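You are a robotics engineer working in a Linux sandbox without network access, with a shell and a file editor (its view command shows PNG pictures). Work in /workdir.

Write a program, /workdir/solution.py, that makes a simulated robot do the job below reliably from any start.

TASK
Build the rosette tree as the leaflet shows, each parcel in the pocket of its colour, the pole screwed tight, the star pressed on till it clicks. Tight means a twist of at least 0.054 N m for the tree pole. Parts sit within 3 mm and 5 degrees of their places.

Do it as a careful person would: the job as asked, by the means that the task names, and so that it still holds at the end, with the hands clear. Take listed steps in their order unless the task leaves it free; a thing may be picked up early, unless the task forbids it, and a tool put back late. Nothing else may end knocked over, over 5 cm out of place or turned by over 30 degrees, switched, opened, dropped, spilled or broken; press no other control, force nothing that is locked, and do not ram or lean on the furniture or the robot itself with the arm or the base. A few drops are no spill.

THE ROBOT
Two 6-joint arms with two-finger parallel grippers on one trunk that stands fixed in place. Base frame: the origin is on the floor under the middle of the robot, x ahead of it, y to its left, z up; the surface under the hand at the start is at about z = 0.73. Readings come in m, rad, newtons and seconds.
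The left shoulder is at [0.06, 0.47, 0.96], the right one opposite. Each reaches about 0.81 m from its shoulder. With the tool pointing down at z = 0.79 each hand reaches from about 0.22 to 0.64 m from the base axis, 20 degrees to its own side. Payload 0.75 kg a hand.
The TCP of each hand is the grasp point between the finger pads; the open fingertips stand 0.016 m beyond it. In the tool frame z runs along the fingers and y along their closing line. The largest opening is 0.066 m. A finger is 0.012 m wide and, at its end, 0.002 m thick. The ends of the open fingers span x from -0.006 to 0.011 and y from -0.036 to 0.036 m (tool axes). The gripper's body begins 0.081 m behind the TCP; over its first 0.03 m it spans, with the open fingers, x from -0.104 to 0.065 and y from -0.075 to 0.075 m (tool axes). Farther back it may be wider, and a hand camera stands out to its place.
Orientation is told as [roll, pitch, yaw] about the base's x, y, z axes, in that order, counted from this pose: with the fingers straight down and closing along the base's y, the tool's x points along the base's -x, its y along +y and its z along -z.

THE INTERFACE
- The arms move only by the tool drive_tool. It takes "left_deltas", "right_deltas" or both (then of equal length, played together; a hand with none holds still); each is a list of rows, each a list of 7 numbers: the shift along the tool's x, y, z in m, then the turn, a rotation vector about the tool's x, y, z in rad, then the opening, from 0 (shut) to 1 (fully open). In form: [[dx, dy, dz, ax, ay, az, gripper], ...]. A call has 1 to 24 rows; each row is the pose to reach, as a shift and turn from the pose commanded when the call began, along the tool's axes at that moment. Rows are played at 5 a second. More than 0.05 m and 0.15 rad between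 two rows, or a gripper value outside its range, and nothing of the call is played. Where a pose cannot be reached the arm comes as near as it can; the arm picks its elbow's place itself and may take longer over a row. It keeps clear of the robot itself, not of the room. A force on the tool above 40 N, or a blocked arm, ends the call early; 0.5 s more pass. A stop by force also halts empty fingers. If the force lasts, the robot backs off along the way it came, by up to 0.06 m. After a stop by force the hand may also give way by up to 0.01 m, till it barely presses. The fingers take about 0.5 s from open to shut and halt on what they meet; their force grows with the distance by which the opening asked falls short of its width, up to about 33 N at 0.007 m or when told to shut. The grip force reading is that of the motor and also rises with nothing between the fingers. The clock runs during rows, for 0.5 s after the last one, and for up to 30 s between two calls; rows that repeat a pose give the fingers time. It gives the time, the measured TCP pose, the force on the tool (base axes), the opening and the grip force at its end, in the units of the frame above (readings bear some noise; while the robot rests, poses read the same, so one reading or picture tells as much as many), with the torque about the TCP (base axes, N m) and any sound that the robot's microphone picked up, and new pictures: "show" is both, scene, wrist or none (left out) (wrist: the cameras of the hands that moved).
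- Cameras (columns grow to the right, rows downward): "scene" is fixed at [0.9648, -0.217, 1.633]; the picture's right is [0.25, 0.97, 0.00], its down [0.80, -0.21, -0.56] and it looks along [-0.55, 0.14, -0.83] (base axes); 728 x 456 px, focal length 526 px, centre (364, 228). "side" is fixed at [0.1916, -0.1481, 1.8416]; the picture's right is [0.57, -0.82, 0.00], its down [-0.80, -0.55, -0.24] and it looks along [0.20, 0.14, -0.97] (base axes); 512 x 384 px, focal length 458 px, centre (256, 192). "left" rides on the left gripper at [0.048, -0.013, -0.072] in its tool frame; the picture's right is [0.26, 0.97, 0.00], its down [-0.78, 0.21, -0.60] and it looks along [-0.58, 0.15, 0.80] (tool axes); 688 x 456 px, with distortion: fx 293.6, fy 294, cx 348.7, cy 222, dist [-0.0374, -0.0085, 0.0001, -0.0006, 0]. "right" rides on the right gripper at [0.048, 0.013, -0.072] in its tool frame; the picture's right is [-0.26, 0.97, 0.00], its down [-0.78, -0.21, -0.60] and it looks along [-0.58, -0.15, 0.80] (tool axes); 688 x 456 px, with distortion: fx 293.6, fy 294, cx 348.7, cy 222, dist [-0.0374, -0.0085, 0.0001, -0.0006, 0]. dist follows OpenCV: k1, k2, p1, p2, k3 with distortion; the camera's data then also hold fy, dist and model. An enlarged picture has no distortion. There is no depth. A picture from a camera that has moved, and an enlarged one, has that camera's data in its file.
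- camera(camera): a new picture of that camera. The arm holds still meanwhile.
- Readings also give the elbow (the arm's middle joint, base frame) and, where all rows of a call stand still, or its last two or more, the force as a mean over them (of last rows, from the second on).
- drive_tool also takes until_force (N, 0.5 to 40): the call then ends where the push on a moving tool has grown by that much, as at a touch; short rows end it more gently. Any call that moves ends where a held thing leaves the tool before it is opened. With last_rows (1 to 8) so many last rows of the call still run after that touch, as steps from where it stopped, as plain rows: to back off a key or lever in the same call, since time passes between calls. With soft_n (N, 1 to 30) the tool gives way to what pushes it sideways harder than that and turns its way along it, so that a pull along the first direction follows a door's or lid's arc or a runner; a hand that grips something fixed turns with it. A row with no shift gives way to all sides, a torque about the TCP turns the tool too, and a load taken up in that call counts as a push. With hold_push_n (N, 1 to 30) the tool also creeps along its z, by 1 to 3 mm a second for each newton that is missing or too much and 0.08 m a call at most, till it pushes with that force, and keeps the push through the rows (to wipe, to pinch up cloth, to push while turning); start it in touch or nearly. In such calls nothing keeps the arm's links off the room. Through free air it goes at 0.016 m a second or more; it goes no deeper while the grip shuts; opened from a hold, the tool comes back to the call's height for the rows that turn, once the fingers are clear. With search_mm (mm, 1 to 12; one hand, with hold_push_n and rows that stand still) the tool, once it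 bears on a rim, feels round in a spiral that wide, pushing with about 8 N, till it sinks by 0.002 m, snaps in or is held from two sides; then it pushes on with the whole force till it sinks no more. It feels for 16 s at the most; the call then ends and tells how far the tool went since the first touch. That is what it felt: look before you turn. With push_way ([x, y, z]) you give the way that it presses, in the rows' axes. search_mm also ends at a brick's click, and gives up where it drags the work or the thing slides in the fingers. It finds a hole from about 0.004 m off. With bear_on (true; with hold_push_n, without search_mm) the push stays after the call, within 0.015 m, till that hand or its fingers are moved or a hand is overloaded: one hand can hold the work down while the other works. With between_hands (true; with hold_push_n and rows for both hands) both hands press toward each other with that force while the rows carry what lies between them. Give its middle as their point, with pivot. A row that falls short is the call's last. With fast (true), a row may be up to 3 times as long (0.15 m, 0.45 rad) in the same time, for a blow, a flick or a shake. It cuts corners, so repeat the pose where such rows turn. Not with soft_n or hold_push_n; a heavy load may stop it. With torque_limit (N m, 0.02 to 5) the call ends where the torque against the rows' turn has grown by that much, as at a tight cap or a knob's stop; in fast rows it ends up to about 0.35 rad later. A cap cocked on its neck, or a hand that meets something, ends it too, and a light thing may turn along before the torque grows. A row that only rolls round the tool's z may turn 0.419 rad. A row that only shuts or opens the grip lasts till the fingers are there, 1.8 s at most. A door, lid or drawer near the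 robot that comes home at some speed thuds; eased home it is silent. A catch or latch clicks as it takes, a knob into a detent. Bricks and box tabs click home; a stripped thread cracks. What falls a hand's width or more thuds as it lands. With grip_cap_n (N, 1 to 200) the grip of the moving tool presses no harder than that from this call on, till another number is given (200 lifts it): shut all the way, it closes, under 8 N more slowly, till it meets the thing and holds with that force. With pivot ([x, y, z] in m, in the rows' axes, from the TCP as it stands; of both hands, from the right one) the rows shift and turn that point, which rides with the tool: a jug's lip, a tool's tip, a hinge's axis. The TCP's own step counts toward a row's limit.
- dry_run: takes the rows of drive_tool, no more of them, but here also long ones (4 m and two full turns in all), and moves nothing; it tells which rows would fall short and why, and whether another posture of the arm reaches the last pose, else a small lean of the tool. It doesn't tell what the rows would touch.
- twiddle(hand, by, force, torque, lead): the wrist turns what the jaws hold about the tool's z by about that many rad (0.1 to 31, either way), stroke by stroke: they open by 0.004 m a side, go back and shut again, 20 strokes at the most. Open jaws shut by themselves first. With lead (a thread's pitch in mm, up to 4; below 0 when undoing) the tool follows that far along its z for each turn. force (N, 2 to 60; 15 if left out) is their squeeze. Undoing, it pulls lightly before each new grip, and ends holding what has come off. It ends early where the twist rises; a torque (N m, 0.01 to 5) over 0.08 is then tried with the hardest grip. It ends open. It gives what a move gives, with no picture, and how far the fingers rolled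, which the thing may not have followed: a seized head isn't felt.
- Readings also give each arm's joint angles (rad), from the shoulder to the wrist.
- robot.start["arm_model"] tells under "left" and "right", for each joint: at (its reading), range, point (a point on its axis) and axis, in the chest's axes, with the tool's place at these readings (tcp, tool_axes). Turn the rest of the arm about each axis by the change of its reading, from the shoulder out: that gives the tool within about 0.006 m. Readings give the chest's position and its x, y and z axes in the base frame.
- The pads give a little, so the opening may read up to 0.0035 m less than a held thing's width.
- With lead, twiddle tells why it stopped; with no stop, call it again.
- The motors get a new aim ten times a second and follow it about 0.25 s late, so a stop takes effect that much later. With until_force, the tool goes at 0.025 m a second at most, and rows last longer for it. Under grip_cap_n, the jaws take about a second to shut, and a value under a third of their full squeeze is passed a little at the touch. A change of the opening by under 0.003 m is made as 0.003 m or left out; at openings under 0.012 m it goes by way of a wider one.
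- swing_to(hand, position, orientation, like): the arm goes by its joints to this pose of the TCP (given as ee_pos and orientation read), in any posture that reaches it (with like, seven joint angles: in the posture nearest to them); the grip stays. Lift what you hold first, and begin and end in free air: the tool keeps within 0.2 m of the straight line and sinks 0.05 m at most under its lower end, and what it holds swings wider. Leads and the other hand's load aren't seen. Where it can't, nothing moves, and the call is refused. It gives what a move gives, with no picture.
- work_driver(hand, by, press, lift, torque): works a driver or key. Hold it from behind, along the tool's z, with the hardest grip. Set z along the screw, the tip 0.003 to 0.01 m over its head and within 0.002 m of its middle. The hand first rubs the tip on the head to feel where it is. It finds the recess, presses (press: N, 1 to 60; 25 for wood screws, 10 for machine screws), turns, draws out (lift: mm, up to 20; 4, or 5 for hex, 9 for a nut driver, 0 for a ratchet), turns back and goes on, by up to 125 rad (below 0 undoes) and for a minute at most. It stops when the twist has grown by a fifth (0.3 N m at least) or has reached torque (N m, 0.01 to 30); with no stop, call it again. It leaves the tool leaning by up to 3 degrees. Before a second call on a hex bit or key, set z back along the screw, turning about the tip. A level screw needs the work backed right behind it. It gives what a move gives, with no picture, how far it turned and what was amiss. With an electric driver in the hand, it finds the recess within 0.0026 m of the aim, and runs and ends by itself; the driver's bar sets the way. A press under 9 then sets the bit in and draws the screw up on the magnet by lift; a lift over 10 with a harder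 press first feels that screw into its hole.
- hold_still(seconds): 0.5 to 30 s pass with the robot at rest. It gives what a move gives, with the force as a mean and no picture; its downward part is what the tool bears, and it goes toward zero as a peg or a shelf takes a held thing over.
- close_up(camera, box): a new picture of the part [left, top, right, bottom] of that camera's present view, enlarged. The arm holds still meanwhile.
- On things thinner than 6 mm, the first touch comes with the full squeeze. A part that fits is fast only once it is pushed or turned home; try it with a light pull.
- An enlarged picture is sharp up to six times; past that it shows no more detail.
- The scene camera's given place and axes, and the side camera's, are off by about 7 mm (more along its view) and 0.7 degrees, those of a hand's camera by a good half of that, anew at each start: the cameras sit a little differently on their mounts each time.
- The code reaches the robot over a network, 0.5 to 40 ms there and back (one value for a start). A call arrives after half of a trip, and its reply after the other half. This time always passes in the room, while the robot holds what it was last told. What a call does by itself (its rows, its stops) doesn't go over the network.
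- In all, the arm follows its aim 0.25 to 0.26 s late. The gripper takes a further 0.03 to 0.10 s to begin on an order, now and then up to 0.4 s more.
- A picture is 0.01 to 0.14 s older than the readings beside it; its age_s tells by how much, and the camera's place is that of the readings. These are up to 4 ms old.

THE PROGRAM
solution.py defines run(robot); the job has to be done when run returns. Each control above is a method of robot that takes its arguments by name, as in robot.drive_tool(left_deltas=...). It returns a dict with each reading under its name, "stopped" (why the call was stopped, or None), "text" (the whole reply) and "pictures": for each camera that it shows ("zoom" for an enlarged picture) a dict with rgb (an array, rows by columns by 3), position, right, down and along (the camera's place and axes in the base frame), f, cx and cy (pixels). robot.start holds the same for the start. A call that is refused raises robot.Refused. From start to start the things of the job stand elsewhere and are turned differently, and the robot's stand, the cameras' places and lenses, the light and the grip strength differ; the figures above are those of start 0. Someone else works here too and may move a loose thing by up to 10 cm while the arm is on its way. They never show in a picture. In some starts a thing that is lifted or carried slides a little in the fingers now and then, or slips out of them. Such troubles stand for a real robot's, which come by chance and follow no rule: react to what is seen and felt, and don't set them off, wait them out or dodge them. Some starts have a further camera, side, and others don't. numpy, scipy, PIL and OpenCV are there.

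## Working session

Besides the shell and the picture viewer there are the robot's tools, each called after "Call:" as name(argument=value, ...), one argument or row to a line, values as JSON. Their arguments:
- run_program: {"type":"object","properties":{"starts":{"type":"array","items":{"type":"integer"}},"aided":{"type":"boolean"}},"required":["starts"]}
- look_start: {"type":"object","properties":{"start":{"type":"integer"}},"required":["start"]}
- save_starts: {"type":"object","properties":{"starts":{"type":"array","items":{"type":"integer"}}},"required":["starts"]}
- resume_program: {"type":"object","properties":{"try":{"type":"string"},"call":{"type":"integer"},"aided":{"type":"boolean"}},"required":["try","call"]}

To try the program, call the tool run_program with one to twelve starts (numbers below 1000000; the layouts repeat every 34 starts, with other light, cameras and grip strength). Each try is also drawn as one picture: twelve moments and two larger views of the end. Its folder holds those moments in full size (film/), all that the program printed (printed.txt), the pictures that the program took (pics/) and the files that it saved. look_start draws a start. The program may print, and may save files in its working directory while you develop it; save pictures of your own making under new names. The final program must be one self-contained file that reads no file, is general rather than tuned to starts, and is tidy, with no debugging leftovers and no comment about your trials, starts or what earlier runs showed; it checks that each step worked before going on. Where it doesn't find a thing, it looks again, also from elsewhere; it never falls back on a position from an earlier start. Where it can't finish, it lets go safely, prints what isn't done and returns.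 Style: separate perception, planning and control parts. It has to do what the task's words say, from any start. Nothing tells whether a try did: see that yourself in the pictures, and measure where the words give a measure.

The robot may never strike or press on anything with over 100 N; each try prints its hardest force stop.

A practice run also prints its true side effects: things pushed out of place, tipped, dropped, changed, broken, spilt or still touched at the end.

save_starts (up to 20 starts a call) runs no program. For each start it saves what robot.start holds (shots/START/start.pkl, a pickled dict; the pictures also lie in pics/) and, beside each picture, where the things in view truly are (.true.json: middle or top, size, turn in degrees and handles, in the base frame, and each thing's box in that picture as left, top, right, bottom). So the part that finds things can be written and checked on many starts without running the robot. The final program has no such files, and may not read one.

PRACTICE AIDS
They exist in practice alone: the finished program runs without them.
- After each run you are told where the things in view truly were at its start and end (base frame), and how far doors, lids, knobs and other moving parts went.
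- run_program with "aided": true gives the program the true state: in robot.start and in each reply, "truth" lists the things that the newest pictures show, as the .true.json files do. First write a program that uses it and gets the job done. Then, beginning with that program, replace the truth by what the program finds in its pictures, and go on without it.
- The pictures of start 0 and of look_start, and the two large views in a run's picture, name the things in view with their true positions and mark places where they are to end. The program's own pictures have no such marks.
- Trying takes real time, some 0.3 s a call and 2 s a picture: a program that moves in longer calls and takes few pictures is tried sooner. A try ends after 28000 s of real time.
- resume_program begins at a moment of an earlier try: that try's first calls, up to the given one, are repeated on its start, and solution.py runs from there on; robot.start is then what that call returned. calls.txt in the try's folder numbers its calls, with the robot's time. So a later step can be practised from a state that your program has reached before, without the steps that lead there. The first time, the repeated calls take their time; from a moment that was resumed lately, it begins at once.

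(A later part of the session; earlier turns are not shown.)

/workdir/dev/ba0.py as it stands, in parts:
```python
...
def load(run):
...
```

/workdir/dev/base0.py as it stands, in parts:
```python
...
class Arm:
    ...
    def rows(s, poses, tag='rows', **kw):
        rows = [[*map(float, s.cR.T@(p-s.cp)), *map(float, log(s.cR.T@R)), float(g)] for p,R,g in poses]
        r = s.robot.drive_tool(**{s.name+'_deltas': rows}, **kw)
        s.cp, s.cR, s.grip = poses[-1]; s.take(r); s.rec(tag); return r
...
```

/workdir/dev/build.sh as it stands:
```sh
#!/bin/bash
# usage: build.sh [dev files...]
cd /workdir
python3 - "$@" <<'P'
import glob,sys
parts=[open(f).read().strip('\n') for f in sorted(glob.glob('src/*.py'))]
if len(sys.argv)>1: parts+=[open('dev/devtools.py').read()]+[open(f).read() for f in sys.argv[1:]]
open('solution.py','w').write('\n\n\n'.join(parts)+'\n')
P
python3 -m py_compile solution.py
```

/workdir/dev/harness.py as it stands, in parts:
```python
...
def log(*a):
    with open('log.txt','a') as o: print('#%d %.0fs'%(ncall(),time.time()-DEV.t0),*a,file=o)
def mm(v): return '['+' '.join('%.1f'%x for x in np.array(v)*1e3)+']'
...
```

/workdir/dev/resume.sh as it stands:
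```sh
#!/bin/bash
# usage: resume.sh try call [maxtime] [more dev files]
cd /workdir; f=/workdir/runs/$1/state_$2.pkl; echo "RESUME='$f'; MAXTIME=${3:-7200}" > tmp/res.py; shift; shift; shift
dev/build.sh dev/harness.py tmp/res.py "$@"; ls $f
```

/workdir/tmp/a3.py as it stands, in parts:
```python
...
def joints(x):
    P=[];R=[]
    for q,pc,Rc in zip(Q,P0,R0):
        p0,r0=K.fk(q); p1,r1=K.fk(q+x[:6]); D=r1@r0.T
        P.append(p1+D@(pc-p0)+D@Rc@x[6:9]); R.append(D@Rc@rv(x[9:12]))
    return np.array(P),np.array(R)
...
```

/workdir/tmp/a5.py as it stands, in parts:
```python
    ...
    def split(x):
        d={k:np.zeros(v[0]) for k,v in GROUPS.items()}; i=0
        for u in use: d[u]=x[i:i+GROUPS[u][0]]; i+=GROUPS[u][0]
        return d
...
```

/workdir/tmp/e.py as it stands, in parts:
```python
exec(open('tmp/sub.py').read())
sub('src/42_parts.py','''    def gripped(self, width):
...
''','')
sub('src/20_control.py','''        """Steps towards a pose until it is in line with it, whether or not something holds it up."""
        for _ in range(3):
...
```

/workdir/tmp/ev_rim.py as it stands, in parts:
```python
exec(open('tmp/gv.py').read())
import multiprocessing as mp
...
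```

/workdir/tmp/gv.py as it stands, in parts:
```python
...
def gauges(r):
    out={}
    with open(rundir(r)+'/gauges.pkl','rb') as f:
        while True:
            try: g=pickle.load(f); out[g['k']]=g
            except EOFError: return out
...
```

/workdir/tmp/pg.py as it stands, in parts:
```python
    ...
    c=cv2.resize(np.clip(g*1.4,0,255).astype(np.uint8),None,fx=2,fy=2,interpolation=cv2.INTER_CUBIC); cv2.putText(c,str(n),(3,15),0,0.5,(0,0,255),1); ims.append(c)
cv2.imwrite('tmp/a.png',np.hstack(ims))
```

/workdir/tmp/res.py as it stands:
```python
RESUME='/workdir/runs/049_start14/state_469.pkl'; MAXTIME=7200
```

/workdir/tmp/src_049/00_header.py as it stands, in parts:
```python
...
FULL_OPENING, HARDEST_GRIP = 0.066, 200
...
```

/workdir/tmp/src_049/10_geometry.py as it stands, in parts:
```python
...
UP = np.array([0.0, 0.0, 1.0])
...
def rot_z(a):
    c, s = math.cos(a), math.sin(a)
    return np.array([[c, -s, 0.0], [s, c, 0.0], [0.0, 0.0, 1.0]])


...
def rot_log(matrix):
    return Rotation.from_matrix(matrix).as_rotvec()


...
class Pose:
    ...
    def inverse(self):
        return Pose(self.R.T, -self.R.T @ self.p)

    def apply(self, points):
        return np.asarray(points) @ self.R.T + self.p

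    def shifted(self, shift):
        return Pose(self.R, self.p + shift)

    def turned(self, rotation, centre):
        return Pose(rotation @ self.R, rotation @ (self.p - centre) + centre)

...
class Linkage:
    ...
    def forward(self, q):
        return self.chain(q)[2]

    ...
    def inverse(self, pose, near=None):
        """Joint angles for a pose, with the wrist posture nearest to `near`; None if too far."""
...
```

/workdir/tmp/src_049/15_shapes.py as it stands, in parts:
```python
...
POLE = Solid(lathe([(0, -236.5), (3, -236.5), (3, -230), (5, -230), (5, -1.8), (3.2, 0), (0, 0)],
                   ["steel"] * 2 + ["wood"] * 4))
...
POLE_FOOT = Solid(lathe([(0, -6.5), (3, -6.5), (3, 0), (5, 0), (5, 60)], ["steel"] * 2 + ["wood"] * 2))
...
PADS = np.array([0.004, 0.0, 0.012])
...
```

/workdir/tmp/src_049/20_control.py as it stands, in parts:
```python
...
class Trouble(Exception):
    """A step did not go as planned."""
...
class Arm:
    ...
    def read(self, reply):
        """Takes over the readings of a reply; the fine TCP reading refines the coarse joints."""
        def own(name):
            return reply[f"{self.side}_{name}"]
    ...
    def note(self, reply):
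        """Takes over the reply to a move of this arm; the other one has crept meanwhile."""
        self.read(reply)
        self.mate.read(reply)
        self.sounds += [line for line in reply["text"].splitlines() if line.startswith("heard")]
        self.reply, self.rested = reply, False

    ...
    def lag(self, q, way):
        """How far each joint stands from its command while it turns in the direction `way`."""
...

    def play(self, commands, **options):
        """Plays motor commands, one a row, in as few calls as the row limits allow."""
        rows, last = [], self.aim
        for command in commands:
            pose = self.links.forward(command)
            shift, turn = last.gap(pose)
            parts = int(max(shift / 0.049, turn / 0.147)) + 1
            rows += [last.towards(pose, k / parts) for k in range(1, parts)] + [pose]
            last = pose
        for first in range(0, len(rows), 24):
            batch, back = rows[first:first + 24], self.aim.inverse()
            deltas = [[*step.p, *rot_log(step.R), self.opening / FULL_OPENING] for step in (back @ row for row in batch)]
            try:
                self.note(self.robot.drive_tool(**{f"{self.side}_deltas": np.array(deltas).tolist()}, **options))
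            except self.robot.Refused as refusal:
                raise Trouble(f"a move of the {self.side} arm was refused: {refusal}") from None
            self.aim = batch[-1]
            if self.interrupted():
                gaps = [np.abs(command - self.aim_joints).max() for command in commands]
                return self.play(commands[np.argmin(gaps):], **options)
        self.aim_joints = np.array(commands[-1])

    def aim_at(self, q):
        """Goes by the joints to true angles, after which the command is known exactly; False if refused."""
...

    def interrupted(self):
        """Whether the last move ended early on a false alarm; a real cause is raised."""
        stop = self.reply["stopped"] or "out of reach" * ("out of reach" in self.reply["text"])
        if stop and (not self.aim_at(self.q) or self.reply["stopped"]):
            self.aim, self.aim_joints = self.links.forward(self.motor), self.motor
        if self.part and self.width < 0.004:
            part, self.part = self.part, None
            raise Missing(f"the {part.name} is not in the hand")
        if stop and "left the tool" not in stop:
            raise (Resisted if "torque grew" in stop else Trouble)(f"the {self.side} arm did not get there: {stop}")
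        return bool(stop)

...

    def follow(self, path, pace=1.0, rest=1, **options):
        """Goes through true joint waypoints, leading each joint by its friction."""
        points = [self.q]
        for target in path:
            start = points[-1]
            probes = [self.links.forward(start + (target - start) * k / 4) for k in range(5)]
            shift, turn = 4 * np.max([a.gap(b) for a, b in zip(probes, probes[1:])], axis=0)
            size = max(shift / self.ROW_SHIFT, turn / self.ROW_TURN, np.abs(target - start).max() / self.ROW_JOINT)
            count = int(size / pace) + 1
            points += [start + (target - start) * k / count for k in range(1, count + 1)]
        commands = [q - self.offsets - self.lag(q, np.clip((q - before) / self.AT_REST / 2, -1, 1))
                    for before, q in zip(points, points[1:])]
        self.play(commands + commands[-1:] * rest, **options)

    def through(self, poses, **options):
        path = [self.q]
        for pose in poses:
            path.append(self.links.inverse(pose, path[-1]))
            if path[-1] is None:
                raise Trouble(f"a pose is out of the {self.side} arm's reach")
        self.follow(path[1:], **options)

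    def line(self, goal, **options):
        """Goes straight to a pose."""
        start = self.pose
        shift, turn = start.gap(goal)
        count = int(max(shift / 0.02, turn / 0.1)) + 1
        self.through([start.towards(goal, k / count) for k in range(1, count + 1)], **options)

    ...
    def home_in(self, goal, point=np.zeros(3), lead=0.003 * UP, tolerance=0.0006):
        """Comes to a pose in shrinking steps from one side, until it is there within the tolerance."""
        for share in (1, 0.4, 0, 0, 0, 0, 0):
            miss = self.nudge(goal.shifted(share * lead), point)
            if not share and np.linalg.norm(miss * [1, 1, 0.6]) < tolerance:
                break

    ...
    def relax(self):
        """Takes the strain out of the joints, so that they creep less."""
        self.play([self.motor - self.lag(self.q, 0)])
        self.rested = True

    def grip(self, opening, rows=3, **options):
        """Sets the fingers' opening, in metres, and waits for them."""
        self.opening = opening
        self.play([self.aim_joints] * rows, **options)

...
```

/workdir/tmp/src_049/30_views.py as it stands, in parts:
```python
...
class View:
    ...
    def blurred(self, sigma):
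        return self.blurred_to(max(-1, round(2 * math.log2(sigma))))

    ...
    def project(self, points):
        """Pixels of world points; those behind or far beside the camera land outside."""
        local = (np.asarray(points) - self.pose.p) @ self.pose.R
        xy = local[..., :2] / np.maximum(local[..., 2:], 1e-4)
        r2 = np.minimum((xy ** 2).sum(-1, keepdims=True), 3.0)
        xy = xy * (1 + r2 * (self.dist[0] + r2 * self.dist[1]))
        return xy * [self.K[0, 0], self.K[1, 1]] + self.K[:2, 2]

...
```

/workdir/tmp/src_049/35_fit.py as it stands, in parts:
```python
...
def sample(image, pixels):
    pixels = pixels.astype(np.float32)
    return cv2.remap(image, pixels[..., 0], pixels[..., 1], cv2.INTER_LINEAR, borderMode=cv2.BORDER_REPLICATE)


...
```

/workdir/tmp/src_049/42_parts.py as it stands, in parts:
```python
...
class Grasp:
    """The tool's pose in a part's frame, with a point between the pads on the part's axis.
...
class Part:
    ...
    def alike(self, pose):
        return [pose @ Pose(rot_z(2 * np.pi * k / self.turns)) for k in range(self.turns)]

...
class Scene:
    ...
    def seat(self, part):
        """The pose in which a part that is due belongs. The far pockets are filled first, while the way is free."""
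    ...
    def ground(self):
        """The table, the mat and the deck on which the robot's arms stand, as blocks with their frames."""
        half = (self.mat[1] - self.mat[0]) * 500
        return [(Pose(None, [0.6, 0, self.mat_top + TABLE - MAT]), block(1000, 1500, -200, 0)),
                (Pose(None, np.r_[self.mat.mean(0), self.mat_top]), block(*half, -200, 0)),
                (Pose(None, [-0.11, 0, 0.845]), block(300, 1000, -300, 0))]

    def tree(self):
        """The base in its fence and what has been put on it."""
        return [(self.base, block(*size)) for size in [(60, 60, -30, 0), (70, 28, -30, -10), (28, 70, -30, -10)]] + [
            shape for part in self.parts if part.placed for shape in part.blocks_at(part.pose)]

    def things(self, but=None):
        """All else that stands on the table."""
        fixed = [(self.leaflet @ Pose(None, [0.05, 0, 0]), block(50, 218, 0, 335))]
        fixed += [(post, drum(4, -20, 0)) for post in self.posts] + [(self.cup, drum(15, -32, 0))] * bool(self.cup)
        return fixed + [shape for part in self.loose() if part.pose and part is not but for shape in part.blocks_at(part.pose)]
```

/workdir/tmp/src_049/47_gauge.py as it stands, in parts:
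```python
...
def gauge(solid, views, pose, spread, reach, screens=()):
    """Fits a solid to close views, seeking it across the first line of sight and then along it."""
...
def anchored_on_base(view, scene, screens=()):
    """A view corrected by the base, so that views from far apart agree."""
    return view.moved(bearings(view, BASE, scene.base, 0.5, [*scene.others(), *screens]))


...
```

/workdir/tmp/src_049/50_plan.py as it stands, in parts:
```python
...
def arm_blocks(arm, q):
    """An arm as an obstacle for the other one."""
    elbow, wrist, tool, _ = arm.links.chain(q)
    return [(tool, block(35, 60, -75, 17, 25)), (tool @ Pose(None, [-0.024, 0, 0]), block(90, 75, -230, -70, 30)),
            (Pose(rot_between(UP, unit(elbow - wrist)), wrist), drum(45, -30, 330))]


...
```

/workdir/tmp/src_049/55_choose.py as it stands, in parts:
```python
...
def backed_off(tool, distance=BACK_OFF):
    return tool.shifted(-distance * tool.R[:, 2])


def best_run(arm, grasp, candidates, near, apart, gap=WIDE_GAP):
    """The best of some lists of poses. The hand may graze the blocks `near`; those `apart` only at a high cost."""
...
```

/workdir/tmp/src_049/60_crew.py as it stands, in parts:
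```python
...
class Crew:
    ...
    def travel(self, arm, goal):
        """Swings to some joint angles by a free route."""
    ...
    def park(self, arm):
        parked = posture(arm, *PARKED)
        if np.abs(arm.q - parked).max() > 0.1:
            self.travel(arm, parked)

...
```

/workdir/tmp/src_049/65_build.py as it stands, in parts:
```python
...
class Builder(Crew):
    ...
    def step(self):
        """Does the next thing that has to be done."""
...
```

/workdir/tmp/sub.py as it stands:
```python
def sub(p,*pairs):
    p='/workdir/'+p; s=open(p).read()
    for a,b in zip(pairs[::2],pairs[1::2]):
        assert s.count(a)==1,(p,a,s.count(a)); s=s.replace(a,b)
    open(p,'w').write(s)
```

```bash
cd /workdir && python3 - <<'P'
exec(open('tmp/sub.py').read())
sub('src/20_control.py',
'''    def play(self, commands, **options):
        """Plays motor commands, one a row, in as few calls as the row limits allow."""
''',
'''    def deltas(self, poses):
        """The argument of drive_tool that commands some poses."""
        steps = [self.aim.inverse() @ pose for pose in poses]
        return {f"{self.side}_deltas": np.array([[*s.p, *rot_log(s.R), self.opening / FULL_OPENING] for s in steps]).tolist()}

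    def play(self, commands, **options):
        """Plays motor commands, one a row, in as few calls as the row limits allow."""
''',
'''            batch, back = rows[first:first + 24], self.aim.inverse()
            deltas = [[*step.p, *rot_log(step.R), self.opening / FULL_OPENING] for step in (back @ row for row in batch)]
            try:
                self.note(self.robot.drive_tool(**{f"{self.side}_deltas": np.array(deltas).tolist()}, **options))
''',
'''            batch = rows[first:first + 24]
            try:
                self.note(self.robot.drive_tool(**self.deltas(batch), **options))
''',
'''        commands = [q - self.offsets - self.lag(q, np.clip((q - before) / self.AT_REST / 2, -1, 1))
                    for before, q in zip(points, points[1:])]
        self.play(commands + commands[-1:] * rest, **options)

    def through(self, poses, **options):
        path = [self.q]
        for pose in poses:
            path.append(self.links.inverse(pose, path[-1]))
            if path[-1] is None:
                raise Trouble(f"a pose is out of the {self.side} arm's reach")
        self.follow(path[1:], **options)
''',
'''        commands = self.leading(points)
        self.play(commands + commands[-1:] * rest, **options)

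    def through(self, poses, **options):
        self.follow(self.path(poses)[1:], **options)

    def turn_with_mate(self, centres, angle):
        """Takes both hands at once round an upright axis, which each knows by a point of its own."""
        turns = [rot_z(angle * share) for share in np.linspace(0, 1, int(abs(angle) / 0.09) + 2)[1:]]
        ours, theirs = (arm.leading(arm.path(arm.pose.turned(turn, centres[arm]) for turn in turns)) for arm in (self, self.mate))
        try:
            self.play(ours, **self.mate.deltas(map(self.mate.links.forward, theirs)))
        finally:
            self.mate.halt()
''',
'''    def follow(self, path, pace=1.0, rest=1, **options):
        """Goes through true joint waypoints, leading each joint by its friction."""
''',
'''    def path(self, poses):
        """The true joint angles from here through some poses."""
        path = [self.q]
        for pose in poses:
            path.append(self.links.inverse(pose, path[-1]))
            if path[-1] is None:
                raise Trouble(f"a pose is out of the {self.side} arm's reach")
        return path

    def leading(self, path):
        """The motor commands for a path of true angles that begins here; they lead each joint by its friction."""
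        return [q - self.offsets - self.lag(q, np.clip((q - before) / self.AT_REST / 2, -1, 1)) for before, q in zip(path, path[1:])]

    def follow(self, path, pace=1.0, rest=1, **options):
        """Goes through true joint waypoints."""
''',
'''    def interrupted(self):
''',
'''    def halt(self):
        """Commands the place where the arm stands."""
        if not self.aim_at(self.q) or self.reply["stopped"]:
            self.aim, self.aim_joints = self.links.forward(self.motor), self.motor

    def interrupted(self):
''',
'''        if stop and (not self.aim_at(self.q) or self.reply["stopped"]):
            self.aim, self.aim_joints = self.links.forward(self.motor), self.motor
''',
'''        if stop:
            self.halt()
''')
P
grep -n "rest=" src/*.py; cat > tmp/x_tq.py <<'P'
def _prep(b,robot):
    scene=b.scene; pole=scene.pole; pole.placed=False
    R,L=b.arms['right'],b.arms['left']
    runs={}; more=[]
    for arm,depth in ((R,105),(L,25)):
        g=Grasp(0,14,1.4,(3.5,6),-depth)
        tools=[pose@g.pose for pose in pole.alike(scene.seat(pole))][::-1]*2
        side=np.sign(arm.links.shoulder[1])
        cands=[[backed_off(tools[k])]+tools[k:k+4] for k in range(24) if -side*tools[k+1].R[1,2]>0.85]
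        runs[arm]=r=best_run(arm,g,cands,scene.ground(),scene.tree()+scene.things(pole)+more)
        more=[s for q in r.joints for s in arm_blocks(arm,q)]
        print(arm.side,r.cost,np.degrees(math.atan2(r.poses[1].R[1,2],r.poses[1].R[0,2])))
    pole.placed=True
    b.park(L); centres={}
    for arm,r in runs.items():
        arm.grip(r.opening); b.travel(arm,r.joints[0])
        v=arm.look(r.poses[1].apply(PADS),0.05)
        fit=gauge(POLE,[v],pole.pose,[0.004,0.004,0.0005,0.001,0.001,0.001],0.012,[])
        d=fit.pose.p-pole.pose.p; y=r.poses[1].R[:,1]; d=y*(d@y); print(arm.side,'pole',mm(fit.pose.p-pole.pose.p),mm(d),fit.support)
        r.poses[1]=r.poses[1].shifted(d); centres[arm]=pole.pose.p+d
        arm.line(r.poses[1],pace=0.6); arm.home_in(r.poses[1],lead=0*UP,tolerance=0.001)
    views=[]
    def look(tag):
        views.append((tag,[a.look(a.pose.apply(PADS)+0.02*UP*(1 if a is R else -0.3),0.025) for a in (R,L)]))
        pickle.dump((views,centres[R],centres[L],pole.pose),open('views.pkl','wb'))
    look('start')
    for caps in [(200,0),(0,200),(22,22),(22,22),(200,200),(200,200),(200,200),(200,200)]:
        for arm,cap in zip((R,L),caps):
            if cap: arm.grip(0,rows=6,grip_cap_n=cap)
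        gf=[L.reply['left_grasp_force'],R.reply['right_grasp_force']]
        R.turn_with_mate(centres,-0.7)
        print(caps,gf,R.sounds,L.sounds,R.force,L.force)
        R.relax()
        for arm,r in runs.items(): arm.grip(r.opening)
        R.turn_with_mate(centres,0.7)
        for arm,r in runs.items(): arm.home_in(r.poses[1],lead=0*UP,tolerance=0.001)
        look(str(caps))
    raise KeyboardInterrupt
P
dev/resume.sh 049_start14 469 7200 tmp/x_tq.py
```

```text
src/20_control.py:174:    def follow(self, path, pace=1.0, rest=1, **options):
/workdir/runs/049_start14/state_469.pkl
```

Call:
resume_program(
  try="049_start14",
  call=469,
)

```text
start 14: the program ran to its end; ended at 917 s after 182 calls; force stops 0; side effects: none; picture: runs/052_start14/film.png
truly, at the start (base frame, m): red toy parcel middle [0.425, -0.051, 0.751], turned -11.0 degrees; blue toy parcel middle [0.355, 0.032, 0.751], turned -7.0 degrees; red toy parcel middle [0.308, 0.039, 0.751], turned -149.0 degrees; blue toy parcel middle [0.308, -0.125, 0.751], turned -74.0 degrees; tree trunk middle [0.59, 0.123, 0.764], turned 51.0 degrees; giant green rosette middle [0.602, 0.304, 0.751], turned 144.0 degrees; red spacer bead middle [0.361, 0.262, 0.744], turned 171.0 degrees; huge cream rosette middle [0.593, -0.314, 0.751], turned -61.0 degrees; red spacer bead middle [0.351, 0.123, 0.744], turned -149.0 degrees; large green rosette middle [0.492, -0.167, 0.75], turned -90.0 degrees; red spacer bead middle [0.332, 0.313, 0.744], turned -134.0 degrees; medium cream rosette middle [0.448, 0.203, 0.75], turned -94.0 degrees; red spacer bead middle [0.298, -0.02, 0.744], turned -67.0 degrees; small green rosette middle [0.396, -0.346, 0.75], turned -53.0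 degrees; red spacer bead middle [0.412, -0.01, 0.744], turned -90.0 degrees; little cream rosette middle [0.401, 0.324, 0.749], turned 7.0 degrees
truly, at the end (base frame, m): red toy parcel middle [0.486, 0.025, 0.765], turned -90.0 degrees; blue toy parcel middle [0.557, 0.024, 0.765], turned 0.0 degrees; red toy parcel middle [0.556, -0.048, 0.765], turned 180.0 degrees; blue toy parcel middle [0.486, -0.047, 0.765], turned -90.0 degrees; tree trunk middle [0.59, 0.123, 0.764], turned 51.0 degrees; giant green rosette middle [0.602, 0.304, 0.751], turned 144.0 degrees; red spacer bead middle [0.361, 0.262, 0.744], turned 171.0 degrees; huge cream rosette middle [0.593, -0.314, 0.751], turned -61.0 degrees; red spacer bead middle [0.351, 0.123, 0.744], turned -149.0 degrees; large green rosette middle [0.492, -0.167, 0.75], turned -90.0 degrees; red spacer bead middle [0.332, 0.313, 0.744], turned -134.0 degrees; medium cream rosette middle [0.448, 0.203, 0.75], turned -94.0 degrees; red spacer bead middle [0.298, -0.02, 0.744], turned -67.0 degrees; small green rosette middle [0.396, -0.346, 0.75], turned -53.0 degrees; red spacer bead middle [0.412, -0.01, 0.744], turned -90.0 degrees; little cream rosette middle [0.401, 0.324, 0.749], turned 7.0 degrees
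right 0.15023964601142303 89.32143740383144
left 2.320823448204999 -60.665305572295715
right pole [-0.7 1.0 -0.0] [-0.8 0.0 -0.0] 0.9999999999999999
left pole [1.8 -2.1 -0.6] [0.5 0.3 -0.0] 0.9952523751429693
(200, 0) [0.0, 32.7] [] [] [14.6 11.5 -7.1] [-2.5  0.7 -0.6]
(0, 200) [33.2, 0.1] [] [] [ 9.7  7.6 -8.3] [ 6.  -3.7 -1. ]
(22, 22) [22.8, 23.6] [] [] [15.1 13.8 -9.1] [ 2.  -1.8 -1. ]
(22, 22) [23.0, 22.3] [] [] [16.5 13.1 -8.7] [ 0.5 -1.6 -1.2]
(200, 200) [32.4, 33.5] [] [] [15.7 12.6 -8.9] [ 1.1 -1.5 -0.4]
(200, 200) [33.5, 33.3] [] [] [15.9 14.9 -9.2] [-10.6   5.1  -1.4]
(200, 200) [33.0, 32.6] [] [] [13.9 11.5 -8.9] [-1.7  0.1 -2. ]
(200, 200) [32.7, 33.0] [] [] [14.9 13.3 -8.5] [19.3 -9.1  0.9]
ABORT
calls 651 real 206s
```

```bash
cd /workdir && cat tmp/gv.py | head -20; cat > tmp/uw.py <<'P'
exec(open('tmp/gv.py').read())
views,cR,cL,pp=pickle.load(open(f'runs/{sys.argv[1]}/views.pkl','rb'))
rows=[]
for i,z0,z1 in ((0,-0.1,-0.06),(1,-0.02,-0.003)):
    ims=[]
    for tag,vs in views:
        v=vs[i]
        fit=gauge(POLE,[v],pp,[0.004,0.004,0.0005,0.01,0.01,0.001],0.006,[])
        P=fit.pose; d=v.pose.p-P.p; h=math.atan2(d[1],d[0])
        if not ims: h0=h
        a=h0+np.radians(np.arange(-70,71,1.0)); z=np.arange(z1,z0,-0.00015)
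        pts=P.apply(np.stack(np.broadcast_arrays(0.005*np.cos(a)[None],0.005*np.sin(a)[None],z[:,None]),-1))
        g=np.log(sample(v.blurred(1),v.project(pts)).mean(2)+5); g=g-cv2.GaussianBlur(g,(0,0),10)
        im=np.clip(128+g*1200,0,255).astype(np.uint8); cv2.putText(im,tag,(2,12),0,0.45,255,1); ims.append(np.pad(im,((0,2),(0,4))))
    rows.append(np.hstack(ims))
cv2.imwrite('tmp/a.png',np.vstack(rows))
P
python3 tmp/uw.py 052_start14
```

```text
exec(open('tmp/pre.py').read()); exec(open('dev/harness.py').read())
def rundir(r): return sorted(glob.glob('runs/*'))[-1] if r=='last' else f'runs/{r}' if '_' in str(r) else glob.glob(f'runs/{int(r):03d}_*')[0]
def gauges(r):
    out={}
    with open(rundir(r)+'/gauges.pkl','rb') as f:
        while True:
            try: g=pickle.load(f); out[g['k']]=g
            except EOFError: return out
def thumb(fit,k,label,size=300,crop=True):
    im=draw(fit,k,crop,size); im=(255*(im/255.)**0.7).astype(np.uint8); cv2.putText(im,label,(3,12),0,0.4,(0,255,255)); return im
if sys.argv[0].endswith('gv.py'):
    # usage: gv.py run cols size ks...
    G=gauges(sys.argv[1]); ims=[]
    ks=[k for a in sys.argv[4:] for k in (range(int(a.split('-')[0]),int(a.split('-')[-1])+1) if a[0].isdigit() else [k for k in G if a in G[k]['name']]) if k in G]
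    for k in ks:
        f=G[k]['fit']
        for j in range(len(f.views)): ims.append(thumb(f,j,G[k]['name'].replace('check_','')+' %.2f'%f.support,int(sys.argv[3]),not os.environ.get('FULL')))
    grid(ims,int(sys.argv[2]))
```

View /workdir/tmp/a.png

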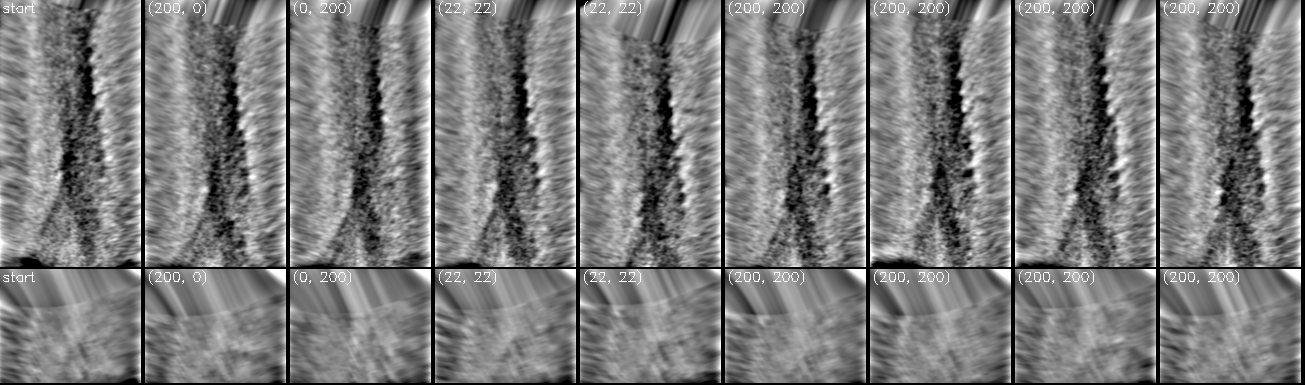

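```bash
cd /workdir && python3 - <<'P'
s=open('tmp/x_tq.py').read()
i=s.index("    b.park(L)")
s=s[:i]+'''    centres={}; views=[]; q0=L.q.copy(); first=True
    def look(tag):
        if views:
            L.line(backed_off(L.pose),pace=0.6); b.travel(L,q0)
        views.append((tag,anchored_on_base(L.look(scene.base.p+0.02*UP,0.045),scene)))
        pickle.dump((views,scene.base),open('views.pkl','wb'))
    look('start')
    for caps,n in [((200,0),2),((22,22),2),((200,200),1),((200,200),1),((200,200),3)]:
        for arm,r in list(runs.items())[0 if first else 1:]:
            arm.grip(r.opening); b.travel(arm,r.joints[0])
            if first:
                v=arm.look(r.poses[1].apply(PADS),0.05)
                fit=gauge(POLE,[v],pole.pose,[0.004,0.004,0.0005,0.001,0.001,0.001],0.012,[])
                d=fit.pose.p-pole.pose.p; y=r.poses[1].R[:,1]; d=y*(d@y)
                r.poses[1]=r.poses[1].shifted(d); centres[arm]=pole.pose.p+d
            arm.line(r.poses[1],pace=0.6); arm.home_in(r.poses[1],lead=0*UP,tolerance=0.001)
        first=False
        for _ in range(n):
            for arm,cap in zip((R,L),caps):
                if cap: arm.grip(0,rows=6,grip_cap_n=cap)
            R.turn_with_mate(centres,-0.7)
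            R.relax()
            for arm,r in runs.items(): arm.grip(r.opening)
            R.turn_with_mate(centres,0.7)
            for arm,r in runs.items(): arm.home_in(r.poses[1],lead=0*UP,tolerance=0.001)
        look(str(caps)+'x%d'%n); print(caps,R.sounds,L.sounds)
    raise KeyboardInterrupt
'''
open('tmp/x_tq.py','w').write(s)
open('tmp/uw.py','w').write('''exec(open('tmp/gv.py').read())
views,base=pickle.load(open(f'runs/{sys.argv[1]}/views.pkl','rb'))
ims=[];G=[]
for tag,v in views:
    P=gauge(POLE_FOOT,[v],base,[0.002,0.002,0.0002,0.01,0.01,0.001],0.004,[]).pose; d=v.pose.p-P.p
    if not ims: h0=math.atan2(d[1],d[0])
    a=h0+np.radians(np.arange(-75,76,0.75)); z=np.arange(0.05,0,-0.0001)
    pts=P.apply(np.stack(np.broadcast_arrays(0.005*np.cos(a)[None],0.005*np.sin(a)[None],z[:,None]),-1))
    g=np.log(sample(v.blurred(1),v.project(pts)).mean(2)+5); g=g-cv2.GaussianBlur(g,(0,0),14); G.append(g)
    im=np.clip(128+g*1200,0,255).astype(np.uint8); cv2.putText(im,tag,(2,12),0,0.45,255,1); ims.append(np.pad(im,((0,2),(0,4))))
for (tag,_),a,b in zip(views[1:],G,G[1:]):
    c=cv2.matchTemplate(b[:,20:-20].astype(np.float32),a[180:-30,75:-75].astype(np.float32),cv2.TM_CCOEFF_NORMED)[165:195]; i,j=np.unravel_index(c.argmax(),c.shape); print(tag,'shift deg',(j-55)*0.75,'dz',i-15,'corr %.2f'%c.max())
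cv2.imwrite('tmp/a.png',np.hstack(ims))
''')
P
dev/resume.sh 049_start14 469 7200 tmp/x_tq.py
```

```text
/workdir/runs/049_start14/state_469.pkl
```

Call:
resume_program(
  try="049_start14",
  call=469,
)

```text
start 14: the program ran to its end; ended at 996 s after 212 calls; force stops 0; side effects: none; picture: runs/053_start14/film.png
truly, at the start (base frame, m): red toy parcel middle [0.425, -0.051, 0.751], turned -11.0 degrees; blue toy parcel middle [0.355, 0.032, 0.751], turned -7.0 degrees; red toy parcel middle [0.308, 0.039, 0.751], turned -149.0 degrees; blue toy parcel middle [0.308, -0.125, 0.751], turned -74.0 degrees; tree trunk middle [0.59, 0.123, 0.764], turned 51.0 degrees; giant green rosette middle [0.602, 0.304, 0.751], turned 144.0 degrees; red spacer bead middle [0.361, 0.262, 0.744], turned 171.0 degrees; huge cream rosette middle [0.593, -0.314, 0.751], turned -61.0 degrees; red spacer bead middle [0.351, 0.123, 0.744], turned -149.0 degrees; large green rosette middle [0.492, -0.167, 0.75], turned -90.0 degrees; red spacer bead middle [0.332, 0.313, 0.744], turned -134.0 degrees; medium cream rosette middle [0.448, 0.203, 0.75], turned -94.0 degrees; red spacer bead middle [0.298, -0.02, 0.744], turned -67.0 degrees; small green rosette middle [0.396, -0.346, 0.75], turned -53.0 degrees; red spacer bead middle [0.412, -0.01, 0.744], turned -90.0 degrees; little cream rosette middle [0.401, 0.324, 0.749], turned 7.0 degrees
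truly, at the end (base frame, m): red toy parcel middle [0.486, 0.025, 0.765], turned -91.0 degrees; blue toy parcel middle [0.557, 0.024, 0.765], turned -1.0 degrees; red toy parcel middle [0.556, -0.048, 0.765], turned 179.0 degrees; blue toy parcel middle [0.485, -0.047, 0.765], turned -91.0 degrees; tree trunk middle [0.59, 0.123, 0.764], turned 51.0 degrees; giant green rosette middle [0.602, 0.304, 0.751], turned 144.0 degrees; red spacer bead middle [0.361, 0.261, 0.744], turned 171.0 degrees; huge cream rosette middle [0.593, -0.314, 0.751], turned -61.0 degrees; red spacer bead middle [0.351, 0.122, 0.744], turned -149.0 degrees; large green rosette middle [0.492, -0.168, 0.75], turned -90.0 degrees; red spacer bead middle [0.332, 0.312, 0.744], turned -134.0 degrees; medium cream rosette middle [0.448, 0.202, 0.75], turned -94.0 degrees; red spacer bead middle [0.298, -0.021, 0.744], turned -67.0 degrees; small green rosette middle [0.396, -0.347, 0.75], turned -53.0 degrees; red spacer bead middle [0.412, -0.011, 0.744], turned -90.0 degrees; little cream rosette middle [0.401, 0.323, 0.749], turned 7.0 degrees
right 0.15023964601142303 89.32143740383144
left 2.320823448204999 -60.665305572295715
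(200, 0) [] []
(22, 22) [] []
(200, 200) [] []
(200, 200) [] []
(200, 200) [] []
ABORT
calls 681 real 286s
```

```bash
cd /workdir && python3 tmp/uw.py 053_start14
```

```text
(200, 0)x2 shift deg -1.5 dz 12 corr 0.65
(22, 22)x2 shift deg -3.0 dz 1 corr 0.58
(200, 200)x1 shift deg 0.0 dz -13 corr 0.75
(200, 200)x1 shift deg -0.75 dz -5 corr 0.75
(200, 200)x3 shift deg 0.75 dz 2 corr 0.76
```

View /workdir/tmp/a.png

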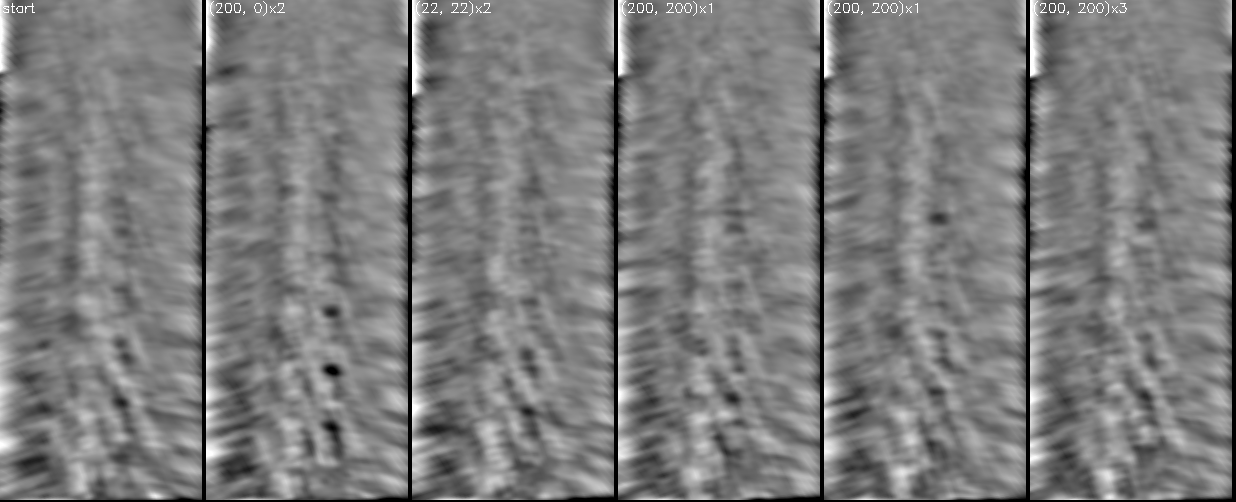

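```bash
cd /workdir && cat > tmp/uw2.py <<'P'
exec(open('tmp/gv.py').read())
G=gauges(sys.argv[1])
L=[l.split() for l in open(f'runs/{sys.argv[1]}/log.txt')]
ks=[int(a[2][1:]) for a,b in zip(L,L[1:]) if len(b)>2 and b[2]=='GAP']; gaps=[b[3] for b in L if len(b)>2 and b[2]=='GAP']
ims=[];U=[]
for k,gap in zip(ks,gaps):
    f=G[k]['fit']; v=f.views[0]
    P=gauge(POLE_FOOT,[v],f.pose.shifted(UP*max(0,float(gap)/1e3)),[0.002,0.002,0.0002,0.01,0.01,0.001],0.004,[]).pose; d=v.pose.p-P.p
    if not ims: h0=math.atan2(d[1],d[0])
    a=h0+np.radians(np.arange(-75,76,1.5)); z=np.arange(0.05,0,-0.0002)
    pts=P.apply(np.stack(np.broadcast_arrays(0.005*np.cos(a)[None],0.005*np.sin(a)[None],z[:,None]),-1))
    g=np.log(sample(v.blurred(1),v.project(pts)).mean(2)+5); g=g-cv2.GaussianBlur(g,(0,0),7); U.append(g)
    im=np.clip(128+g*1200,0,255).astype(np.uint8); cv2.putText(im,gap,(2,12),0,0.45,255,1); ims.append(np.pad(im,((0,2),(0,4))))
out=[]
for gap,a,b in zip(gaps[1:],U,U[1:]):
    c=cv2.matchTemplate(b[:,10:-10].astype(np.float32),a[90:-15,30:-30].astype(np.float32),cv2.TM_CCOEFF_NORMED)[82:98]; i,j=np.unravel_index(c.argmax(),c.shape); out.append('%s:%+.0f(%.2f)'%(gap,(j-20)*1.5,c.max()))
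print(sys.argv[1],*out)
ims=ims[-13:]
cv2.imwrite(sys.argv[2],np.hstack([0*ims[0]]*(13-len(ims))+ims))
P
for s in 14 52 1 12; do python3 tmp/uw2.py 049_start$s tmp/u$s.png; done; python3 -c "
import cv2,numpy as np
cv2.imwrite('tmp/a.png',np.vstack([cv2.imread(f'tmp/u{s}.png') for s in (14,52,1,12)]))"
```

```text
049_start14 2.70:+2(0.36) 2.40:-2(0.53) 2.10:+2(0.56) 1.80:+0(0.70) 1.60:+0(0.66) 1.40:+3(0.40) 1.20:-20(0.37) 0.90:+3(0.56) 0.60:-2(0.65) 0.20:-3(0.52) -0.20:+3(0.54) -0.20:-2(0.50) -0.20:-2(0.67) -0.20:+0(0.87) -0.20:+0(0.93) -0.20:-2(0.82)
049_start52 2.80:+0(0.37) 2.80:+27(0.30) 2.60:-3(0.39) 2.50:-2(0.52) 2.30:+0(0.50) 2.20:-4(0.41) 2.00:+2(0.49) 1.80:+2(0.24) 1.70:-24(0.23) 1.50:-2(0.47) 1.40:-3(0.44) 1.20:+2(0.55) 1.00:-2(0.63) 0.90:+4(0.40) 0.70:+14(0.35) 0.50:-9(0.24) 0.30:-2(0.68) -0.20:-2(0.24) -0.20:-2(0.43) -0.20:-2(0.46) -0.20:+0(0.77) -0.20:+0(0.87) -0.20:+0(0.80) -0.20:-2(0.74) -0.20:-2(0.78)
049_start1 2.40:-2(0.46) 2.30:+2(0.51) 1.80:+3(0.43) 1.80:+3(0.50) 1.20:-4(0.55) 1.40:+6(0.51) 1.20:-3(0.50) 0.90:+8(0.56) 0.60:-2(0.44) 0.40:+0(0.46) -0.20:+0(0.56) -0.20:+2(0.43) -0.20:-2(0.63) -0.20:+6(0.28) -0.20:+3(0.48) -0.20:+0(0.63)
049_start12 2.40:-2(0.42) 2.40:+0(0.65) 2.10:-4(0.39) 1.90:+4(0.36) 1.80:-4(0.28) 1.60:-28(0.27) 1.30:+2(0.49) 0.90:+0(0.67) 0.80:-2(0.51) 0.60:+0(0.66) 0.30:+2(0.62) -0.20:+0(0.70) -0.20:-2(0.61) -0.20:+0(0.78) -0.20:+0(0.70) -0.20:+2(0.50) -0.20:-2(0.60)
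```

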